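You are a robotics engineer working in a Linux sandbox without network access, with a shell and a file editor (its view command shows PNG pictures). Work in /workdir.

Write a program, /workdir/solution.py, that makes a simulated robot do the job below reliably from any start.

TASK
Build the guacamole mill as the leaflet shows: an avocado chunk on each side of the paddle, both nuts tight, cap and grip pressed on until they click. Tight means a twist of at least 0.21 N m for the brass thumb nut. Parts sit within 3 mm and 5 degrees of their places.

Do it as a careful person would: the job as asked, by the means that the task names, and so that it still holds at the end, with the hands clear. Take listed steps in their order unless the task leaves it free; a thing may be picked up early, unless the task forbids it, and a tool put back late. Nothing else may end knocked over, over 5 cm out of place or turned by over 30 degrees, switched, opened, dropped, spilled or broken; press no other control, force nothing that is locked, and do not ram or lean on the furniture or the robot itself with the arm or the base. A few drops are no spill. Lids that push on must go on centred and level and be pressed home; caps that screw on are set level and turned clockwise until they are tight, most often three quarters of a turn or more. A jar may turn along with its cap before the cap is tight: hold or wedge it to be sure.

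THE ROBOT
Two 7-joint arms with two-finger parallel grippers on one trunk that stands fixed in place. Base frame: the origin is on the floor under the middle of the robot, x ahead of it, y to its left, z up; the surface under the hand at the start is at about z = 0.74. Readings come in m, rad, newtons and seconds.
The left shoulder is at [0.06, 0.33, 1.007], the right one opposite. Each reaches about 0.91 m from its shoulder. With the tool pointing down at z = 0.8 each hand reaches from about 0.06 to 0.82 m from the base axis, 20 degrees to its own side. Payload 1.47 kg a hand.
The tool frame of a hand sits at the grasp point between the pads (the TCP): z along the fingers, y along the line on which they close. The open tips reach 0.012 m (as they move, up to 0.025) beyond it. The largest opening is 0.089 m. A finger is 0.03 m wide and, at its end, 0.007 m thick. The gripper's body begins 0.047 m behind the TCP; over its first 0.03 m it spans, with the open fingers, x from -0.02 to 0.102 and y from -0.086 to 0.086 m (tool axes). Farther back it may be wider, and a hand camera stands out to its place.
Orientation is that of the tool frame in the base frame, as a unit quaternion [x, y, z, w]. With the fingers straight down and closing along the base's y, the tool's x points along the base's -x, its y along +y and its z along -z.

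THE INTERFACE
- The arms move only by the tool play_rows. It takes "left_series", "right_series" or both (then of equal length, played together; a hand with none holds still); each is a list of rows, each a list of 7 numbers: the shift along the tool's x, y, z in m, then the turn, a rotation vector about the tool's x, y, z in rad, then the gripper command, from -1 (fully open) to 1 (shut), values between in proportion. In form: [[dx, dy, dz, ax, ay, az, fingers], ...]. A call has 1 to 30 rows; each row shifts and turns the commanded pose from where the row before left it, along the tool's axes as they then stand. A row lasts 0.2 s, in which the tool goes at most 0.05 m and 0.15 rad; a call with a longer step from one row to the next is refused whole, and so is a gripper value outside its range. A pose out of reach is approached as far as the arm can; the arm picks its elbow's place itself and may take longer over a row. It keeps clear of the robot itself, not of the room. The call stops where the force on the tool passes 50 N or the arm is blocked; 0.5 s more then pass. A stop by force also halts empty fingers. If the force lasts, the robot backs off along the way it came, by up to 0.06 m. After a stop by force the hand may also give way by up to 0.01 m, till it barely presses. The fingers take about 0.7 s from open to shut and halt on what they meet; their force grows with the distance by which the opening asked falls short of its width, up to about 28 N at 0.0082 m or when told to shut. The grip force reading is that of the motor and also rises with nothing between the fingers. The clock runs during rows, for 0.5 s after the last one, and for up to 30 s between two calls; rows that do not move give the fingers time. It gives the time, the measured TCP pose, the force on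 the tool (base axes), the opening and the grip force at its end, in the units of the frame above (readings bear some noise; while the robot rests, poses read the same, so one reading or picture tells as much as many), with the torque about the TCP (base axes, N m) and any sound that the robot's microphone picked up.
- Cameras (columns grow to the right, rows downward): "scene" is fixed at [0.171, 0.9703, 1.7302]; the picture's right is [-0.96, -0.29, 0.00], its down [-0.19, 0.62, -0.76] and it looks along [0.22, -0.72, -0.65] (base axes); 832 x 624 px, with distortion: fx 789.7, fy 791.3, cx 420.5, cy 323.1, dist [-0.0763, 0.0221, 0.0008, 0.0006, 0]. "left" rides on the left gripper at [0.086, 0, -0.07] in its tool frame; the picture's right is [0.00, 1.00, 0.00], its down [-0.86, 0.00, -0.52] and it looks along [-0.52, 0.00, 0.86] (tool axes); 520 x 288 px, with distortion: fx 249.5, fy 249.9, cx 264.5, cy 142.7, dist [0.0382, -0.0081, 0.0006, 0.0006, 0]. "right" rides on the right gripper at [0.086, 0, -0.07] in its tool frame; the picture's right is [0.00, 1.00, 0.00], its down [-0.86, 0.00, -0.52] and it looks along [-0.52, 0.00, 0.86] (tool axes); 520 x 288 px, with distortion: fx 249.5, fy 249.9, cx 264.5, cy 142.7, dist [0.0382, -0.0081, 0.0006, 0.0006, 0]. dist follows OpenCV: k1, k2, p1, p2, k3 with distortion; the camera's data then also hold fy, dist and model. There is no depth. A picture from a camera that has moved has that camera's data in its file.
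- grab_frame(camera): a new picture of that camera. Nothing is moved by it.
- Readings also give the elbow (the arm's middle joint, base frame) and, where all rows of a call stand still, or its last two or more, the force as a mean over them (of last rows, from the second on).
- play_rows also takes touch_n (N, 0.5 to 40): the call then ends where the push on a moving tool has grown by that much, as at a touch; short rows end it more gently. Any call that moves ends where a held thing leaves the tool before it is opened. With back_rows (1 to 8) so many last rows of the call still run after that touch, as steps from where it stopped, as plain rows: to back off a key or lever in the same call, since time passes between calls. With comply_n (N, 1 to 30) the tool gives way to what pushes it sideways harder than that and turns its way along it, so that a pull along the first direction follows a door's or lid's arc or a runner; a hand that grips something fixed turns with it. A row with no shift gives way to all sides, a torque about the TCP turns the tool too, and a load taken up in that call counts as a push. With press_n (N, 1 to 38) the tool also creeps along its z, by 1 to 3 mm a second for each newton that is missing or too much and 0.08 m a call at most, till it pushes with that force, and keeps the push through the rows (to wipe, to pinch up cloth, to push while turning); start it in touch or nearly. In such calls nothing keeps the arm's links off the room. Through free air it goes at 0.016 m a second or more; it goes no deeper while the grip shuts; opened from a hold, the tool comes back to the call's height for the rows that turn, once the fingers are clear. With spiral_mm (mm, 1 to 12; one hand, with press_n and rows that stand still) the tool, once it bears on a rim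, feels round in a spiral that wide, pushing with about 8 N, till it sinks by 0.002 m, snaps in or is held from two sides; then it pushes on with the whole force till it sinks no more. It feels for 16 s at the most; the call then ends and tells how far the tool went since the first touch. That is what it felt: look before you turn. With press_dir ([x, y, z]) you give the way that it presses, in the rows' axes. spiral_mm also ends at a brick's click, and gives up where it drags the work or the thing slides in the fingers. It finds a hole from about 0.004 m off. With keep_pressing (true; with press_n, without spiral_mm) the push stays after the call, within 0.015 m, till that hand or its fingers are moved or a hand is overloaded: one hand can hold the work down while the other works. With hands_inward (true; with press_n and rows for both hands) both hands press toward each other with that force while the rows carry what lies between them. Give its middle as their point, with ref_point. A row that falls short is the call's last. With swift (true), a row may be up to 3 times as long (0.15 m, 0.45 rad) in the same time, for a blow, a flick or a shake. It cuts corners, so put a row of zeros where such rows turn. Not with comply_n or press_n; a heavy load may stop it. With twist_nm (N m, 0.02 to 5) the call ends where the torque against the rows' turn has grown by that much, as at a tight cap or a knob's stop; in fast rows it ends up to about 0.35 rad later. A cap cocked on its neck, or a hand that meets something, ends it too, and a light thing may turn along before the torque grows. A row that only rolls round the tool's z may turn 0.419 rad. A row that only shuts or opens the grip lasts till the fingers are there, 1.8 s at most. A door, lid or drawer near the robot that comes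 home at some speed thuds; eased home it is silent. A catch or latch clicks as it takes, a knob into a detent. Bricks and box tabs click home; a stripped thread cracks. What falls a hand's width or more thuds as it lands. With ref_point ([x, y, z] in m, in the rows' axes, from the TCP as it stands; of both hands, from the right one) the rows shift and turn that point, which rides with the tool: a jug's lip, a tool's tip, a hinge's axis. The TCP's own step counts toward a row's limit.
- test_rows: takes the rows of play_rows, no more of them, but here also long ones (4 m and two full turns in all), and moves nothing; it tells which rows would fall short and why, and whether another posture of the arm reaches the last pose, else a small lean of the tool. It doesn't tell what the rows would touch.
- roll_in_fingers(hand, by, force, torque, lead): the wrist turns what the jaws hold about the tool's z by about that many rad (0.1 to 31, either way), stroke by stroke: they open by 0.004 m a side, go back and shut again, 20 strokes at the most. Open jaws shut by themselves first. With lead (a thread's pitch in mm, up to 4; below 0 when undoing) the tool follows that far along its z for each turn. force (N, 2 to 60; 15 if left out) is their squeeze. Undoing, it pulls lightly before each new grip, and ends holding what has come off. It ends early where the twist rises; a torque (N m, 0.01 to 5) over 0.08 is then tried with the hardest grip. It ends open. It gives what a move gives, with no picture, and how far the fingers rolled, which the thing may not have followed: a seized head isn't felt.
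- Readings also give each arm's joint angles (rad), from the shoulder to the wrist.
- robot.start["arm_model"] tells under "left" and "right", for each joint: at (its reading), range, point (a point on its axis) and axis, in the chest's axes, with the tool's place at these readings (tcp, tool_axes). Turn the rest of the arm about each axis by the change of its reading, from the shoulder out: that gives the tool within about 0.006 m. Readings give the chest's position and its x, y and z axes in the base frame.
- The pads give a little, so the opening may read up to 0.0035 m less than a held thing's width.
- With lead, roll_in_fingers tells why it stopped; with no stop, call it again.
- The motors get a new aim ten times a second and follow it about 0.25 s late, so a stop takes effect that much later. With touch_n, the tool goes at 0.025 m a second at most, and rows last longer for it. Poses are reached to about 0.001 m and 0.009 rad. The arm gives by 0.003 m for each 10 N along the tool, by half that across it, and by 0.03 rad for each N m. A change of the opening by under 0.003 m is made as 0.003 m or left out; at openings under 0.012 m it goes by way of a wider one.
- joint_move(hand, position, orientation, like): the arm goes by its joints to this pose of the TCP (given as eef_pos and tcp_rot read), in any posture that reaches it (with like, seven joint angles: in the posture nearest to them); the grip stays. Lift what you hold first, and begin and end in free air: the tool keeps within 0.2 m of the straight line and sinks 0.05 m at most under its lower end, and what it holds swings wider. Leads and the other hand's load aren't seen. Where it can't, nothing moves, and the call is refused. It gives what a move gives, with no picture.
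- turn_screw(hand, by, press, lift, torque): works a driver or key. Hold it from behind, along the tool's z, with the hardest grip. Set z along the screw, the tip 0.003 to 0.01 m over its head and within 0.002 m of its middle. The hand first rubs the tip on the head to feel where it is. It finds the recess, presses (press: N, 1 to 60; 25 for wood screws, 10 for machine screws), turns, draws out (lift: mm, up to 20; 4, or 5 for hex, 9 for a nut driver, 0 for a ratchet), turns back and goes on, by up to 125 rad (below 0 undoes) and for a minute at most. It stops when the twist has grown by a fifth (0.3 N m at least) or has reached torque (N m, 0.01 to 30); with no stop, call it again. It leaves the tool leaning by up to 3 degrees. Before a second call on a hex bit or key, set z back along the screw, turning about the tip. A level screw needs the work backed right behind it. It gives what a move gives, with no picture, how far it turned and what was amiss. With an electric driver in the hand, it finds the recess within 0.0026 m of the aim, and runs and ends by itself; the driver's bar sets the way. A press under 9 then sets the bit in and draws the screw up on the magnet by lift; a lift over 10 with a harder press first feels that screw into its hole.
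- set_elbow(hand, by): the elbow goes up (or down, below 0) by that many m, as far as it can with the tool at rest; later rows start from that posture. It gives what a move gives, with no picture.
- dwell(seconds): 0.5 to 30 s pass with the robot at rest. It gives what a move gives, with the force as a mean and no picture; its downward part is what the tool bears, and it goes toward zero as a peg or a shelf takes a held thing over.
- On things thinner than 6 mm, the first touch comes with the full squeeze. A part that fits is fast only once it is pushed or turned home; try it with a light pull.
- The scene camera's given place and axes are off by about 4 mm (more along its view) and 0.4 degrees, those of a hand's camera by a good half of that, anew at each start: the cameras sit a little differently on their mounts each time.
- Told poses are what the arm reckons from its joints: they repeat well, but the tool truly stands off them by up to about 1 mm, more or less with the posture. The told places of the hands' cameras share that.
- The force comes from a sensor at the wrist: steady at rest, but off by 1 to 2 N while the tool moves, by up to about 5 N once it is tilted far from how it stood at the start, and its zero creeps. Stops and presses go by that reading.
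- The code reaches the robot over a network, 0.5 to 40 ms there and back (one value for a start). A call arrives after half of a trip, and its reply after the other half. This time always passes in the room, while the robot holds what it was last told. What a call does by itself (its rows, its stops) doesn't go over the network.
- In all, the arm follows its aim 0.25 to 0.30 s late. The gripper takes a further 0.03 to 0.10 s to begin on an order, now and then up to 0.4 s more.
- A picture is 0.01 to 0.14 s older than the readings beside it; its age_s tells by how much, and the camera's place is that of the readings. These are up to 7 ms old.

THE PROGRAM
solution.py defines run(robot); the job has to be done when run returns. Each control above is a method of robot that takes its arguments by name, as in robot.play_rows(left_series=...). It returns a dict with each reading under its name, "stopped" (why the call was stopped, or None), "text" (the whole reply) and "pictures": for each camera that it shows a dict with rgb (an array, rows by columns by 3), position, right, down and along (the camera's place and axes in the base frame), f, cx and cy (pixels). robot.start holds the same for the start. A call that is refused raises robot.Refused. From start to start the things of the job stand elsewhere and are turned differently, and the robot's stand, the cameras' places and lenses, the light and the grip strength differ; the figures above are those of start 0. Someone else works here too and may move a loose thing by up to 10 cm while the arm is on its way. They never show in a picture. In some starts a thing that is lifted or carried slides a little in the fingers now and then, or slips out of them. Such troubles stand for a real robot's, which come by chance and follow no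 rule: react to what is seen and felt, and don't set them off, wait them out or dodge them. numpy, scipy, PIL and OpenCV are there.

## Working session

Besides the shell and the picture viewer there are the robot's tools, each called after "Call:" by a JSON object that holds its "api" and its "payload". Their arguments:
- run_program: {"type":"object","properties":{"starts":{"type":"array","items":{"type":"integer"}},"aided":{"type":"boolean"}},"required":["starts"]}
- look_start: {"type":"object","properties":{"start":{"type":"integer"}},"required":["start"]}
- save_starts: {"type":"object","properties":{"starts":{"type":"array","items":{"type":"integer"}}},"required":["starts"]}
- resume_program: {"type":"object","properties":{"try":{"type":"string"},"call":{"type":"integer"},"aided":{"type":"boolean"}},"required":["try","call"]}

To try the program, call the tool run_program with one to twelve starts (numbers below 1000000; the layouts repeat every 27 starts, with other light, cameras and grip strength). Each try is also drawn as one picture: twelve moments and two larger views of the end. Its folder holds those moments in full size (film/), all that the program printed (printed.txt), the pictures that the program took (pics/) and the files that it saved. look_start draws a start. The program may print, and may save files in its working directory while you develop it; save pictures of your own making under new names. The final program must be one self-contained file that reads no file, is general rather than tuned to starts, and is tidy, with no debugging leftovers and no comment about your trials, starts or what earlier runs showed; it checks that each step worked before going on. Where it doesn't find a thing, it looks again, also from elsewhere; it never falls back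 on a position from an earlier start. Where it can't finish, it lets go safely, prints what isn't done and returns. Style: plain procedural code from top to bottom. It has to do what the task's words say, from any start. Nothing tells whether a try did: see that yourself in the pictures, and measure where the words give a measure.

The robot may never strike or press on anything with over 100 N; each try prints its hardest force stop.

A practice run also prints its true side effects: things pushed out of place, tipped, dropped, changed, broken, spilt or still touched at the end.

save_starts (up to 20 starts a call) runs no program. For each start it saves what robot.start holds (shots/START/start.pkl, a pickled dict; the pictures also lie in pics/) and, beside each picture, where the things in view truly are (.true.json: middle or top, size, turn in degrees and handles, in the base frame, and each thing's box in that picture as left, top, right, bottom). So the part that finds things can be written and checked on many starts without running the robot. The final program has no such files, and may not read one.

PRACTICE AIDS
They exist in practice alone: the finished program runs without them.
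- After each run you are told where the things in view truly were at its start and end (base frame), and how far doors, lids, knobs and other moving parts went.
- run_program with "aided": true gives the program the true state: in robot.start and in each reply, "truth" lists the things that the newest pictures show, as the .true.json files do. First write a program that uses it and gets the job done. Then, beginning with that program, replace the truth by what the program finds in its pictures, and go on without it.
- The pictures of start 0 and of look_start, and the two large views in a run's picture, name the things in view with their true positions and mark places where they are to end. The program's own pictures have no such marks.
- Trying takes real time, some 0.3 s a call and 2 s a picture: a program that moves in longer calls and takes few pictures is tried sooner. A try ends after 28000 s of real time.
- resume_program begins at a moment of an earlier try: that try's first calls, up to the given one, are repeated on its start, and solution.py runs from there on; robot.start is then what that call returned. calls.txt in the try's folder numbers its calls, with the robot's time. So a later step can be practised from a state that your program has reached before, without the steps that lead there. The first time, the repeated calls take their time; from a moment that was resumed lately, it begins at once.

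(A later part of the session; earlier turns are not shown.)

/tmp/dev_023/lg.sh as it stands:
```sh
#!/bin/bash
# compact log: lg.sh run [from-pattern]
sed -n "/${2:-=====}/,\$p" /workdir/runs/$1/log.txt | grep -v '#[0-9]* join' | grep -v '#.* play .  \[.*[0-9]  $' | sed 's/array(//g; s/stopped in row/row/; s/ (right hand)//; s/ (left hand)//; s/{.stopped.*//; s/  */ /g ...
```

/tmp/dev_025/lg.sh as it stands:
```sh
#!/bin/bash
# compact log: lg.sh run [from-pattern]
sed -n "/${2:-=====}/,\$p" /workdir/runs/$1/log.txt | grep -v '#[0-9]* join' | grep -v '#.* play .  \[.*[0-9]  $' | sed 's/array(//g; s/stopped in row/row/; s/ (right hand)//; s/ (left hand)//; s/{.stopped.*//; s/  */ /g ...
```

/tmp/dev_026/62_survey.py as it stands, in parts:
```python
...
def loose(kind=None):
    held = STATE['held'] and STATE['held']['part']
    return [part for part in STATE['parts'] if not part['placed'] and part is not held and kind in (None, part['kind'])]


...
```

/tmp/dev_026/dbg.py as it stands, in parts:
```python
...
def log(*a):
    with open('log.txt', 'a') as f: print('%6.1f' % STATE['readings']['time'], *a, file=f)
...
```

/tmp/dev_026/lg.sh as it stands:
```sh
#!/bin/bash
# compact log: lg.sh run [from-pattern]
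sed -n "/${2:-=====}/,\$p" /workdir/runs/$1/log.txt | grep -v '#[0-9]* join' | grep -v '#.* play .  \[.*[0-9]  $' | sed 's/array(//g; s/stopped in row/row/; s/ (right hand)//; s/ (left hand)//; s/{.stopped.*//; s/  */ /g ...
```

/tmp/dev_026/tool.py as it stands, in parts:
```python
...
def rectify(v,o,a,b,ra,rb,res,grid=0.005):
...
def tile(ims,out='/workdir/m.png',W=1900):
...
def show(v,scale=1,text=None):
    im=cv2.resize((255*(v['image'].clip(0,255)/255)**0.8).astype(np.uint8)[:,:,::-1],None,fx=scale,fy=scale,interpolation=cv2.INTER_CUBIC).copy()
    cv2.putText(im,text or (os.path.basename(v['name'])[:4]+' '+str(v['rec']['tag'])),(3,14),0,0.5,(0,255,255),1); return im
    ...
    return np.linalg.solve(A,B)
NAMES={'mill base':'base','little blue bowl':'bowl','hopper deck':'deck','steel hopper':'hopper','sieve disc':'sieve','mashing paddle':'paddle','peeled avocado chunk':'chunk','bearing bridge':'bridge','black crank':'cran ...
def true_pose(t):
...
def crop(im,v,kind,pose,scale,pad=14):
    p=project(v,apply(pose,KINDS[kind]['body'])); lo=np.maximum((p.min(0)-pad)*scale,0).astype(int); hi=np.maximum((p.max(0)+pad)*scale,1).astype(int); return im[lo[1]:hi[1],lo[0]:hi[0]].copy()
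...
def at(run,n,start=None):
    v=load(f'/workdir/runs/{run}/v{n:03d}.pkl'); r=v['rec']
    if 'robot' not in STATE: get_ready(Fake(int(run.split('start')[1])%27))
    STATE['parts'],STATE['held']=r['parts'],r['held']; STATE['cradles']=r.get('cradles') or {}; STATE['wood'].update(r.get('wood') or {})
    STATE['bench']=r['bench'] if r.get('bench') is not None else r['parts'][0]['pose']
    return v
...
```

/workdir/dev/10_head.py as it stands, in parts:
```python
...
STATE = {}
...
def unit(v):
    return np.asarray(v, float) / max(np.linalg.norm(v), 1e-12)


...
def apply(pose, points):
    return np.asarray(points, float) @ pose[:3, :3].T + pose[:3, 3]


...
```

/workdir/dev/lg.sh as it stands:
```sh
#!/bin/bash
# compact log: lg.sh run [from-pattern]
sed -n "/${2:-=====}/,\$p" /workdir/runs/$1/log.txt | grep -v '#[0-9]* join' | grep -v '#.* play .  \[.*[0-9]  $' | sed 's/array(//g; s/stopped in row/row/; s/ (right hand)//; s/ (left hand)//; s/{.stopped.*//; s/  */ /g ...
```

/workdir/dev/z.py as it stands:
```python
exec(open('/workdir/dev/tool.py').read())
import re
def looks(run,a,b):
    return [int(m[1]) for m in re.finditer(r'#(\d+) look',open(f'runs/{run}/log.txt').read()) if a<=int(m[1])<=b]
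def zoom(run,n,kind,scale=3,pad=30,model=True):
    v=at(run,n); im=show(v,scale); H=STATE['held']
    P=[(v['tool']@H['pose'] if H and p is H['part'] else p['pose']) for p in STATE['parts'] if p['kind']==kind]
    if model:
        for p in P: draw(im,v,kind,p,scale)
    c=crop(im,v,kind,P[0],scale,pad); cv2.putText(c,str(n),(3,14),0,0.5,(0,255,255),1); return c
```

View /workdir/m.png

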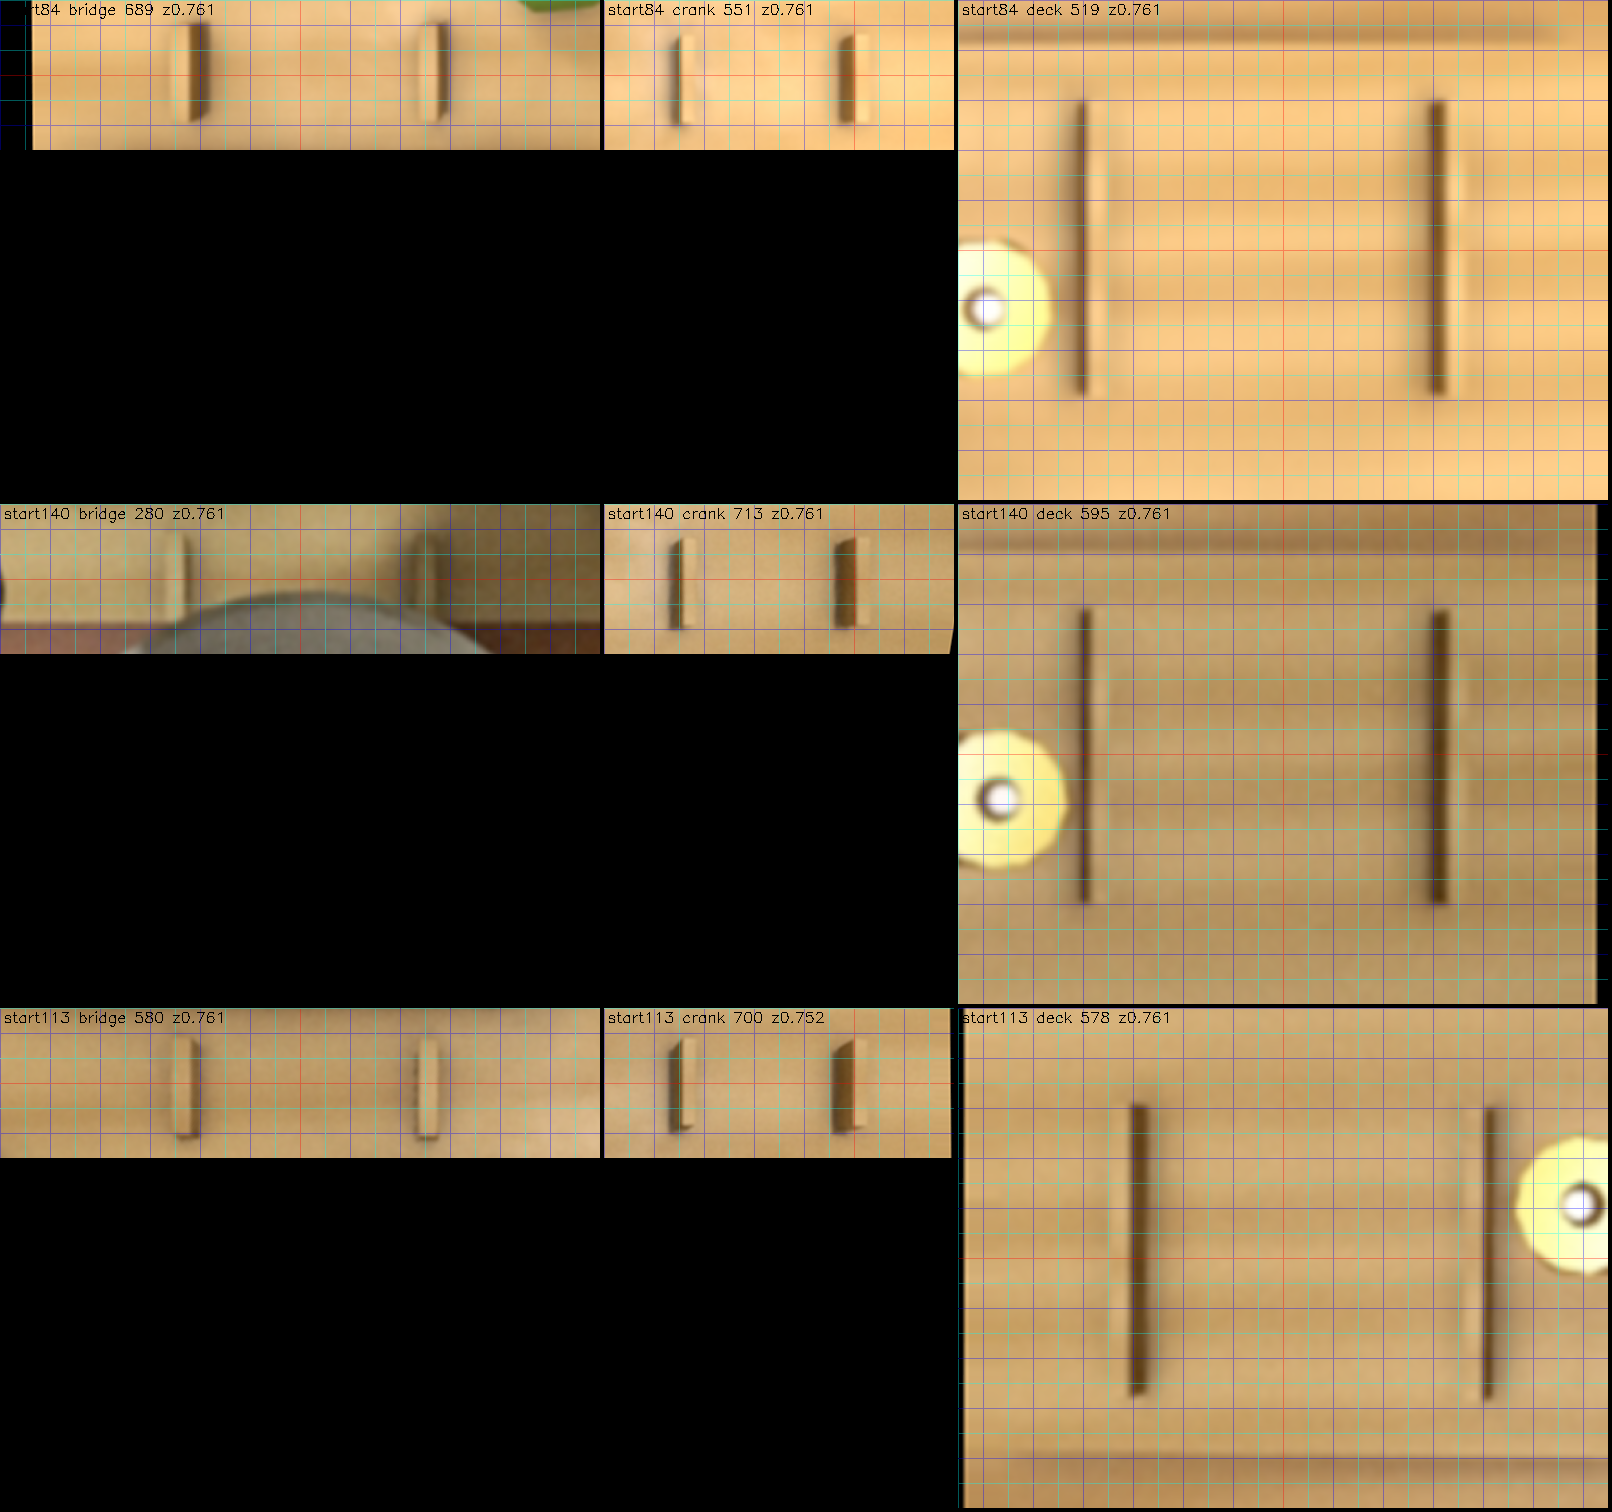

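```bash
cd /workdir; cat > /tmp/c3.py <<'E'
exec(open('/workdir/dev/z.py').read())
ims=[]; S=[]
for run in sorted(glob.glob('runs/02[3-6]_*')):
    run=run[5:]
    if not os.path.exists(f'runs/{run}/log.txt'): continue
    t=open(f'runs/{run}/log.txt').read()
    for m in re.finditer(r'#(\d+) look \w+\n[ \d.]+(close look crank|hover crank)(.*)',t):
        n=int(m[1])
        try: v=at(run,n)
        except Exception as e: continue
        T=[x for x in v['rec']['truth'] or [] if x['name']=='black crank']
        print(run,n,m[2],m[3][:70],T and (T[0]['centre'],T[0]['yaw']))
        S.append((run,n))
        c=zoom(run,n,'crank',2.2,14,model=False); cv2.putText(c,run[4:],(3,28),0,0.5,(0,255,255),1); ims.append(c)
tile(ims); pickle.dump(S,open('/tmp/cranks.pkl','wb'))
E
python3 /tmp/c3.py
```

```text
023_start65 537 close look crank  [(0.88, array([0.3221, 0.01  , 0.7581]), 0)] ([0.323, 0.01, 0.777], -90.0)
023_start65 540 hover crank  0.59 [0.     0.0005 0.0089] 0 ([0.323, 0.01, 0.777], -90.0)
023_start65 651 close look crank  [(0.86, array([0.3217, 0.0097, 0.7581]), 0)] ([0.323, 0.009, 0.777], -90.0)
023_start65 656 hover crank  0.55 [ 0.0008 -0.0001  0.0088] 0 ([0.323, 0.009, 0.777], -90.0)
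025_start93 634 close look crank  [(0.87, array([ 0.3794, -0.0286,  0.7581]), 0)] ([0.38, -0.029, 0.777], -90.0)
025_start93 637 hover crank  0.69 [ 0.0005 -0.0003  0.0088] 0 ([0.38, -0.029, 0.777], -90.0)
026_start113 580 close look crank  [(0.81, array([0.2777, 0.0177, 0.758 ]), 0)] ([0.28, 0.019, 0.777], -90.0)
026_start113 586 hover crank  0.52 [0.0003 0.0002 0.009 ] 0 ([0.28, 0.019, 0.777], -90.0)
026_start113 663 close look crank  [(0.86, array([0.2768, 0.0174, 0.758 ]), 0)] ([0.279, 0.019, 0.777], -90.0)
026_start113 670 hover crank  0.54 [0.0007 0.0007 0.0089] 0 ([0.279, 0.019, 0.777], -90.0)
026_start140 560 close look crank  [(0.89, array([0.2798, 0.0198, 0.7581]), 0)] ([0.28, 0.019, 0.777], -90.0)
026_start140 566 hover crank  0.59 [ 0.0006 -0.0003  0.0089] 0 ([0.28, 0.019, 0.777], -90.0)
026_start84 522 close look crank  [(0.88, array([0.3802, 0.0197, 0.7581]), 0)] ([0.38, 0.019, 0.777], -90.0)
026_start84 528 hover crank  0.76 [-0.0002 -0.0001  0.0088] 0 ([0.38, 0.019, 0.777], -90.0)
```

View /workdir/m.png

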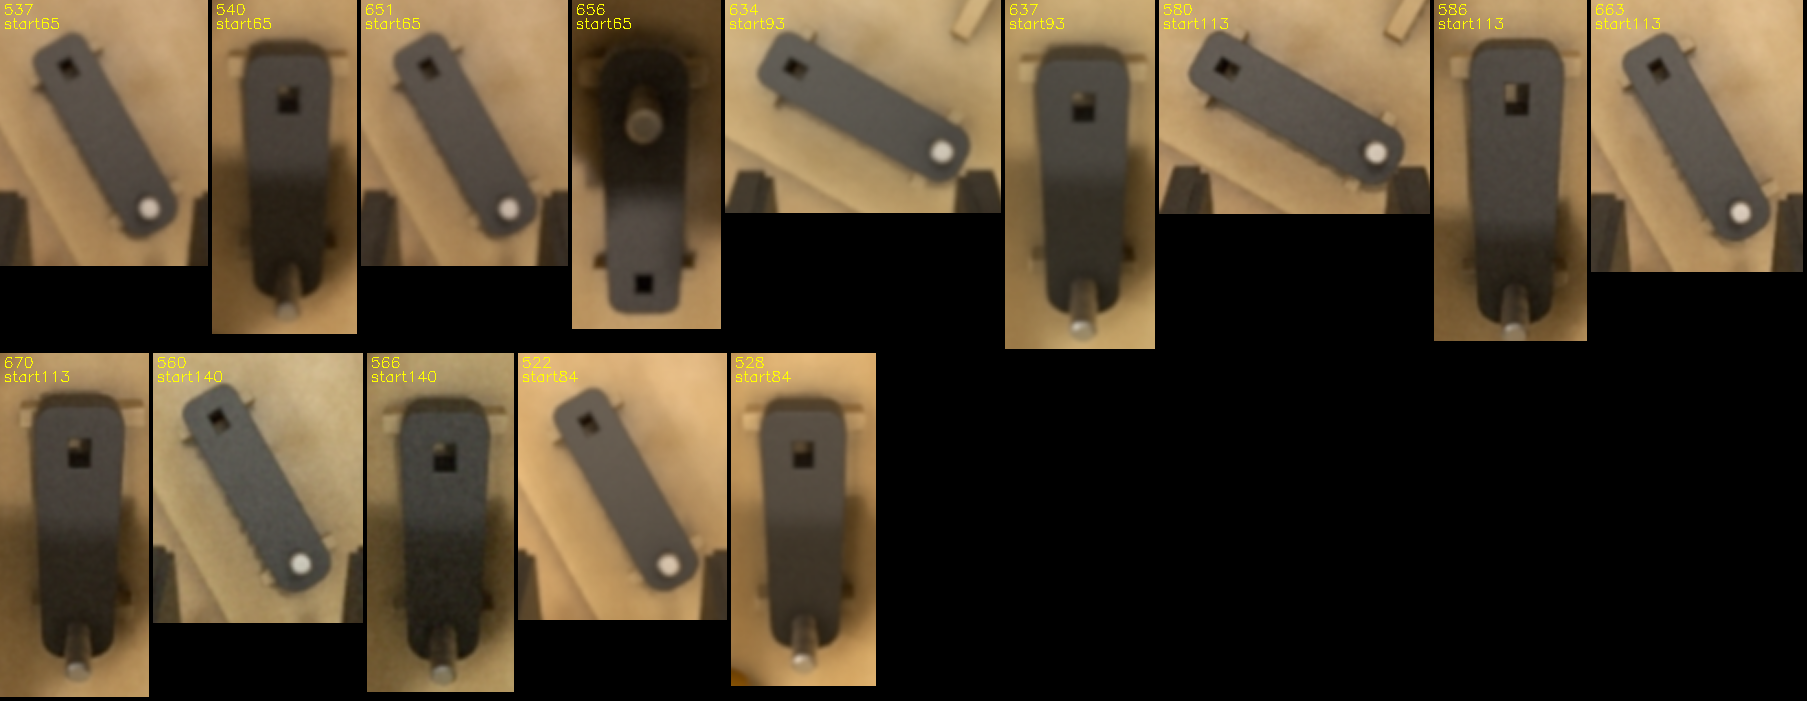

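```bash
cd /workdir; W=230 dev/lg.sh 026_start140 "cap checkpoint 587" | grep -v "peck\|play . {'touch_n': 8}" | head -75; echo; W=230 dev/lg.sh 026_start84 "cap checkpoint 549" | head -32
```

```text
1272.7 ===== cap checkpoint 587 real 74593
1274.9 #589 look right
1274.9 close look cap [(0.73, [ 0.2162, -0.0955, 0.7491]), 90)]
1282.2 #592 look right
1282.2 close look cap [(0.73, [ 0.2163, -0.0955, 0.7491]), 90)]
1282.2 hole cap top shows True 0.27 39
1282.2 plan left 6.81 0.040999999999999995 tool lean 45
1289.2 #595 look left
1289.2 measure deck 0.97 [ 0.4654 -0.0515 0.8499] [-0.0001 -0.001 -0. ] -180.0
1289.2 measure bridge 0.56 [ 0.4656 -0.051 0.9218] [ 0.0004 -0. -0. ] -0.2
1289.2 measure crank 0.62 [ 0.4664 -0.0495 0.9568] [ 0. 0.0008 -0. ] -0.4
1293.3 #598 look left
1293.3 hover cap 0.93 [-0. -0.0001 0.0001] 90
1296.2 #600 play l {'touch_n': 4} [ 0.2081 -0.0972 0.7912] F [0.2, -0.7, 0.7] T [0.07, 0.09, 0.08] w 0.0409 0.0 
1298.1 #601 play l {'touch_n': 4} [ 0.2085 -0.0973 0.7715] F [0.3, -0.9, 0.5] T [0.09, 0.08, 0.1] w 0.0409 0.1 
1299.2 #603 look left
1299.2 in hand 0.7 [-0.0003 0.0002 -0. ] [0.0542 0.0267 0.0739]
1307.7 #608 look left
1307.7 in hand 0.72 [-0. 0.0001 -0.0002] [-0.0697 -0.1785 0.0588]
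1307.7 in hand 0.72 [0.0001 0.0002 0. ] [-0.0672 -1.9519 0.089 ]
1311.2 line [0.0006 0.0005 0.0164] [ 0.1814 -0.0487 0.1169]
1311.9 line [-0.0001 -0.0005 0.0153] [-0.4576 0.3753 -0.3927]
1313.6 line [-0.0001 0.0002 0.0135] [ 0.1814 -0.0487 0.1169]
1316.5 #613 play l {'touch_n': 4} [ 0.4818 -0.0338 0.9883] F [-0.9, 0.3, 1.1] T [0.01, -0.04, 0.04] w 0.0188 28.8 row 12: TOUCH 
1316.5 height 0.0025 [0.0002 0.0009] True
1317.7 #614 play l {'press_n': 13} [ 0.4821 -0.0341 0.9875] F [-2.2, 1.6, 11.4] T [-0.04, 0.13, 0.0] w 0.0188 28.0 
1318.8 #615 play l {'press_n': 20} [ 0.4825 -0.0342 0.9871] F [-4.9, 3.9, 19.9] T [0.0, 0.23, -0.05] w 0.0188 27.7 
1319.9 #616 play l {'press_n': 30} [ 0.4824 -0.0338 0.9867] F [-4.8, 4.2, 28.7] T [-0.04, 0.4, -0.08] w 0.0188 27.9 
1319.9 SETBACK the cap does not click
1319.9 #617 look right
1319.9 #618 look left
1320.9 #619 play l {'touch_n': 6} [ 0.4822 -0.0339 0.9876] F [-1.7, 0.9, 2.0] T [0.01, 0.01, 0.01] w 0.0188 28.2 row 2: TOUCH 
1324.8 #620 play l {'touch_n': 12} [ 0.4823 -0.0339 0.9924] F [-0.5, 0.4, -0.1] T [-0.05, -0.04, 0.07] w 0.0188 28.1 
1327.9 #621 play l {'touch_n': 6} [ 0.4815 -0.0339 1.0442] F [-0.7, 0.1, -0.3] T [-0.01, -0.07, 0.05] w 0.0188 27.6 
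1327.9 #622 look left
1327.9 in hand 0.68 [-0. 0.0001 -0. ] [-0.06 -0.1605 0.0439]
1327.9 in hand 0.71 [0.0001 0.0001 0.0001] [-0.0522 -1.3998 0.047 ]
1337.2 #626 play l {'touch_n': 4} [ 0.2085 -0.0965 0.7719] F [0.2, -0.9, 0.2] T [0.09, 0.07, 0.1] w 0.0188 28.0 
1340.8 ===== cap checkpoint 629 real 74750
1349.1 #633 look right
1349.1 close look cap [(1.0, [ 0.2164, -0.0957, 0.7496]), 90)]
1356.5 #636 look right
1356.5 close look cap [(1.0, [ 0.2164, -0.0957, 0.7496]), 90)]
1356.5 hole cap top shows False 0.29 35
1356.5 plan left 7.73 0.040999999999999995 tool lean 45
1362.9 #639 look left
1362.9 measure deck 0.96 [ 0.4656 -0.052 0.8499] [-0.0001 -0.0005 -0. ] -180.0
1362.9 measure bridge 0.41 [ 0.4657 -0.0516 0.9218] [ 0.0002 -0. -0. ] -0.3
1362.9 measure crank 0.64 [ 0.4663 -0.0501 0.9568] [-0.0001 -0.0001 -0. ] -2.0
1366.6 #642 look left
1366.6 hover cap 0.84 [-0.0008 -0.0006 -0. ] 90
1369.5 #644 play l {'touch_n': 4} [ 0.2087 -0.098 0.791 ] F [0.3, -1.1, 0.6] T [0.1, 0.09, 0.12] w 0.0412 0.1 
1371.4 #645 play l {'touch_n': 4} [ 0.2084 -0.0981 0.7709] F [-0.1, -1.2, 0.5] T [0.12, 0.04, 0.12] w 0.0412 0.0 
1372.5 #647 look left
1372.5 in hand 0.73 [ 0.0003 0.0002 -0.0002] [ 0.0399 -0.0344 0.0014]
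1380.3 #652 look left
1380.3 in hand 0.88 [ 0. 0. -0.] [-0.0226 -0.029 0.0146]
1380.3 in hand 0.88 [ 0.0002 0.0001 -0. ] [-0.0248 -0.4152 0.0271]
1384.0 line [ 0.0003 -0.0002 0.0165] [ 0.0295 -0.0254 -0.0093]
1384.7 line [ 0.0004 -0.0001 0.0158] [-0.0456 -0.1001 0.0218]
1385.7 line [-0.001 0.0006 0.0126] [ 0.0295 -0.0254 -0.0093]
1387.5 #657 play l {'touch_n': 4} [ 0.4659 -0.0276 0.9934] F [-0.6, 0.5, 1.5] T [0.1, -0.02, 0.03] w 0.0185 27.7 row 7: TOUCH 
1387.5 height 0.0086 [-0.0003 0.0017] True
1388.9 #658 play l {'touch_n': 4} [ 0.4658 -0.0279 0.9933] F [-1.0, 1.4, 1.7] T [0.2, 0.01, 0.01] w 0.0185 27.7 row 4: TOUCH 
1388.9 height 0.0085 [-0.0004 0.0014] True
1429.5 #681 play l {'touch_n': 4} [ 0.4651 -0.0278 0.9903] F [0.0, -0.6, 1.5] T [0.1, -0.04, 0.03] w 0.0185 27.9 row 4: TOUCH 
1429.5 height 0.0056 [0.0002 0.0001] True
1431.0 #682 play l {'touch_n': 4} [ 0.4657 -0.0279 0.9904] F [0.0, -0.3, 1.6] T [0.08, -0.04, 0.02] w 0.0185 28.0 row 5: TOUCH 
1431.0 height 0.0056 [0.0007 0.0001] True
1434.9 #683 play l {'touch_n': 12} [ 0.466 -0.0278 0.9898] F [0.2, 0.1, 7.4] T [0.01, -0.1, 0.04] w 0.0185 27.8 
1436.2 #684 play l {'touch_n': 4} [ 0.4653 -0.0279 0.99 ] F [0.6, 0.1, 2.6] T [0.07, 0.0, -0.03] w 0.0185 27.6 row 4: TOUCH 
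1436.2 height 0.0052 [0.0004 0. ] True
1440.2 #685 play l {'touch_n': 12} [ 0.4664 -0.0279 0.9894] F [0.5, 0.3, 8.7] T [-0.03, -0.09, 0.02] w 0.0185 27.7 
1441.5 #686 play l {'touch_n': 4} [ 0.4657 -0.0274 0.9896] F [0.3, 0.1, 2.5] T [0.06, -0.05, 0.01] w 0.0185 28.1 row 4: TOUCH 
1441.5 height 0.0048 [0.0007 0.0006] True

1238.0 ===== cap checkpoint 549 real 74594
1240.2 #551 look right
1240.2 close look cap [(0.89, [ 0.3471, -0.0646, 0.761 ]), 0)]
1240.2 plan right 2.34 0.040999999999999995 tool lean 0
1255.1 #554 play r {'touch_n': 8} [ 0.347 -0.0644 0.8397] F [0.1, 0.7, 0.7] T [-0.12, 0.01, 0.0] w 0.032 0.1 
1256.0 #556 look right
1256.0 hover cap 0.87 [-0.0001 0. -0. ] 0
1259.0 #558 play r {'touch_n': 4} [ 0.3469 -0.0642 0.7994] F [0.0, 0.6, 0.5] T [-0.1, 0.0, 0.01] w 0.0408 0.0 
1260.9 #559 play r {'touch_n': 4} [ 0.3472 -0.0642 0.7795] F [-0.2, 0.5, 0.6] T [-0.1, -0.03, 0.01] w 0.0408 0.0 
1262.0 #561 look right
1262.0 in hand 1.0 [ 0. -0. 0.0001] [ 0.0211 -0.0288 -0.0027]
1268.3 #566 look right
1268.3 in hand 0.97 [-0. 0. -0.] [ 0.0115 0.0222 -0.0026]
1268.3 in hand 1.0 [-0.0002 0. 0.0001] [ 0.0087 -0.3058 -0.0072]
1270.8 #567 play r {'touch_n': 8} [ 0.5652 -0.0508 1.0151] F [-0.1, 0.4, 0.4] T [-0.07, -0.02, 0.01] w 0.0187 24.1 
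1271.8 line [-0.0006 -0.0004 0.0167] [-0.1612 -0.4381 -0.0168]
1272.5 line [ 0.0007 -0.0003 0.0158] [ 0.161 0.2112 -0.0173]
1273.5 line [-0.0008 0.0006 0.0124] [-0.3247 0.0477 -0.0171]
1276.4 #571 play r {'touch_n': 4} [ 0.5646 -0.0504 0.9966] F [-0.1, 0.5, 1.0] T [-0.1, -0.01, 0.0] w 0.0187 25.2 row 12: TOUCH 
1276.4 height 0.0013 [-0. 0.0007] True
1277.5 #572 play r {'press_n': 13} [ 0.5651 -0.0501 0.9952] F [-0.6, 0.6, 9.5] T [-0.11, 0.07, 0.0] w 0.0187 25.4 {'heard': 'snap'}
1281.1 ===== cap checkpoint 575 real 74683
1284.3 #577 look right
1284.3 measure deck 0.96 [ 0.5647 -0.0505 0.8492] [ 0.0003 0.0001 -0. ] -179.5
1284.3 measure bridge 0.6 [ 0.5654 -0.0507 0.9208] [-0.0003 -0. -0. ] 0.4
1284.3 measure crank 0.63 [ 0.565 -0.0509 0.9558] [ 0.0005 -0.0002 -0. ] 0.2
1284.3 measure cap 0.92 [ 0.565 -0.0523 0.9677] [-0.0007 -0.0017 0. ] 89.9
1284.3 off cap 0.0006 0.0
1284.3 ===== grip checkpoint 577 real 74688
1291.9 #579 play r {'touch_n': 8} [ 0.3689 -0.1537 0.8566] F [-0.2, 0.5, 0.7] T [-0.09, 0.03, -0.05] w 0.0273 0.0 
1291.9 #580 look right
1291.9 close look grip [(0.95, [ 0.4071, -0.1538, 0.7647]), 90)]
```

```bash
cd /workdir; cat > /tmp/c3.py <<'E'
exec(open('/workdir/dev/z.py').read())
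run='026_start140'
L=looks(run,587,760); print(L)
ims=[]
for n in L[:16]:
    try: ims.append(zoom(run,n,'cap',4,34,model=False)); ims.append(zoom(run,n,'cap',4,16,model=True))
    except Exception as e: print(n,e)
tile(ims)
E
python3 /tmp/c3.py
```

```text
[587, 589, 592, 595, 598, 603, 608, 617, 618, 622, 633, 636, 639, 642, 647, 652, 690, 691, 693, 704, 707, 710, 713, 718, 724, 738, 739, 741, 755, 758]
```

View /workdir/m.png

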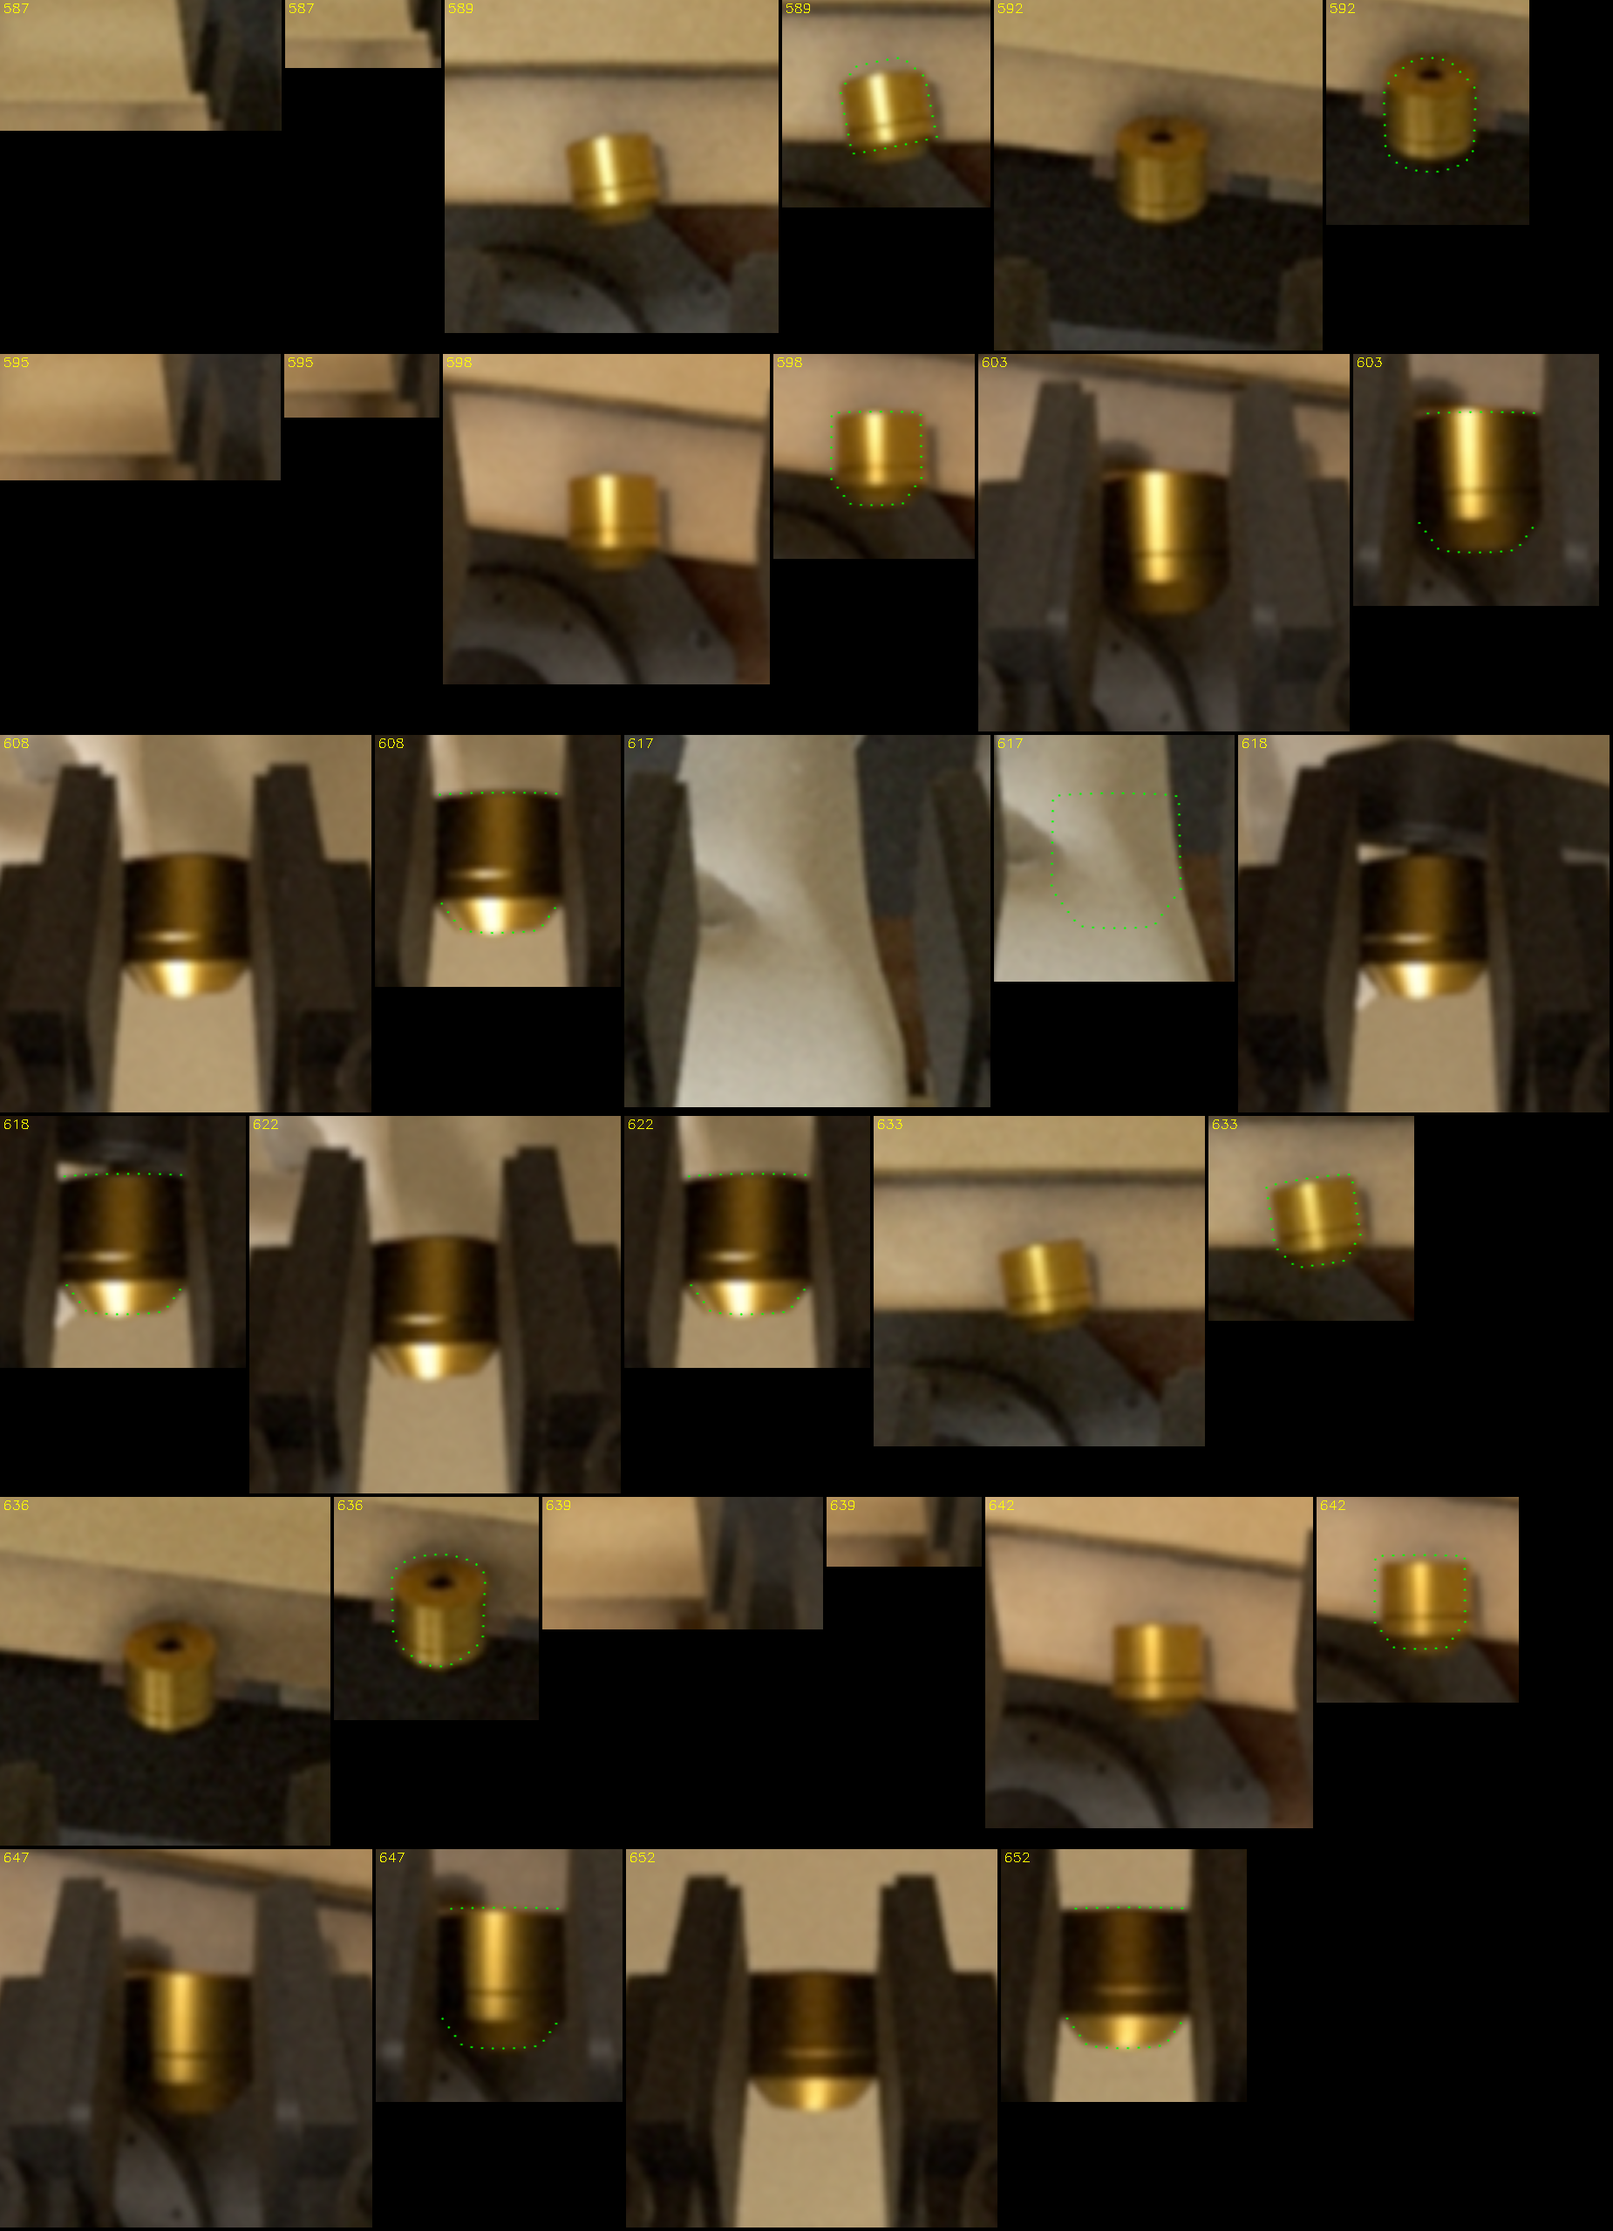

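```bash
cd /workdir; cat > /tmp/c3.py <<'E'
exec(open('/workdir/dev/z.py').read())
ims=[]
for run,n in (('026_start140',652),('026_start140',608),('026_start140',724),('026_start84',566)):
    v=at(run,n); P=v['tool']@STATE['held']['pose']; c=apply(P,Z*0.009)
    d=unit(c-v['eye'][:3,3]); a=unit(np.cross(d,P[:3,2])); print('view angle to axis',np.degrees(np.arccos(d@P[:3,2])))
    im=rectify(v,P[:3,3],a,P[:3,2],(-.014,.014),(-.005,.023),0.00007,0.002); ims.append(im)
run='026_start113'
t=open(f'runs/{run}/log.txt').read()
for m in re.finditer(r'#(\d+) look \w+\n[ \d.]+(close look cap|hover cap)(.*)',t):
    n=int(m[1]); print(n,m[2],m[3][:90])
    if n<850:
        v=at(run,n); im=show(v,4); p=loose('cap')[0]; c=crop(im,v,'cap',p['pose'],4,16); cv2.putText(c,str(n),(3,14),0,0.5,(0,255,255),1); ims.append(c)
tile(ims)
E
python3 /tmp/c3.py
```

```text
view angle to axis 88.03357029489786
view angle to axis 88.3399453301691
view angle to axis 72.2988203950656
view angle to axis 135.16627221062515
696 close look cap  [(0.72, array([ 0.2153, -0.0975,  0.7491]), 90)]
698 close look cap  [(0.74, array([ 0.2156, -0.099 ,  0.7491]), 90)]
700 close look cap  [(0.74, array([ 0.2151, -0.0973,  0.7491]), 90)]
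702 close look cap  [(0.72, array([ 0.2162, -0.0963,  0.7491]), 90)]
708 hover cap  0.59 [-0.0012  0.0012 -0.0007] 90
727 close look cap  [(0.74, array([ 0.6371, -0.3561,  0.7492]), 90)]
729 close look cap  [(0.72, array([ 0.637 , -0.3564,  0.7492]), 90)]
732 close look cap  [(0.76, array([ 0.6368, -0.357 ,  0.749 ]), 0)]
735 hover cap  0.59 [ 0.0007  0.0003 -0.    ] 0
751 close look cap  [(0.79, array([ 0.6994, -0.4678,  0.7492]), 90)]
753 close look cap  [(0.85, array([ 0.6998, -0.4664,  0.7487]), 90)]
756 hover cap  0.42 [ 0.0003 -0.0004 -0.0006] 89
830 close look cap  [(0.78, array([ 0.6996, -0.4649,  0.7481]), 89)]
832 close look cap  [(0.86, array([ 0.6999, -0.4648,  0.7478]), 89)]
834 close look cap  [(0.8, array([ 0.6994, -0.4655,  0.7478]), 89)]
836 close look cap  [(0.86, array([ 0.6996, -0.4651,  0.7474]), 89)]
840 close look cap  [(0.78, array([ 0.6995, -0.4652,  0.7474]), 89)]
842 close look cap  [(0.86, array([ 0.6996, -0.4652,  0.7473]), 89)]
844 close look cap  [(0.79, array([ 0.6997, -0.4656,  0.7473]), 89)]
846 close look cap  [(0.83, array([ 0.6998, -0.4654,  0.747 ]), 89)]
850 close look cap  [(0.79, array([ 0.6995, -0.4652,  0.747 ]), 88)]
852 close look cap  [(0.85, array([ 0.6997, -0.4653,  0.747 ]), 88)]
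854 close look cap  [(0.78, array([ 0.6997, -0.4649,  0.747 ]), 88)]
856 close look cap  [(0.86, array([ 0.6997, -0.465 ,  0.7472]), 88)]
860 close look cap  [(0.8, array([ 0.6995, -0.4651,  0.7472]), 88)]
862 close look cap  [(0.85, array([ 0.6998, -0.4651,  0.7469]), 88)]
864 close look cap  [(0.8, array([ 0.6999, -0.4651,  0.7469]), 88)]
866 close look cap  [(0.88, array([ 0.6996, -0.4652,  0.7471]), 88)]
870 close look cap  [(0.77, array([ 0.6999, -0.4659,  0.7471]), 88)]
872 close look cap  [(0.85, array([ 0.6997, -0.4655,  0.7468]), 88)]
874 close look cap  [(0.77, array([ 0.6997, -0.4649,  0.7468]), 88)]
876 close look cap  [(0.88, array([ 0.6997, -0.4651,  0.7471]), 88)]
880 close look cap  [(0.77, array([ 0.6999, -0.4654,  0.7471]), 88)]
882 close look cap  [(0.86, array([ 0.6999, -0.4655,  0.7472]), 88)]
884 close look cap  [(0.8, array([ 0.6995, -0.4652,  0.7472]), 88)]
886 close look cap  [(0.85, array([ 0.6997, -0.4653,  0.7472]), 88)]
```

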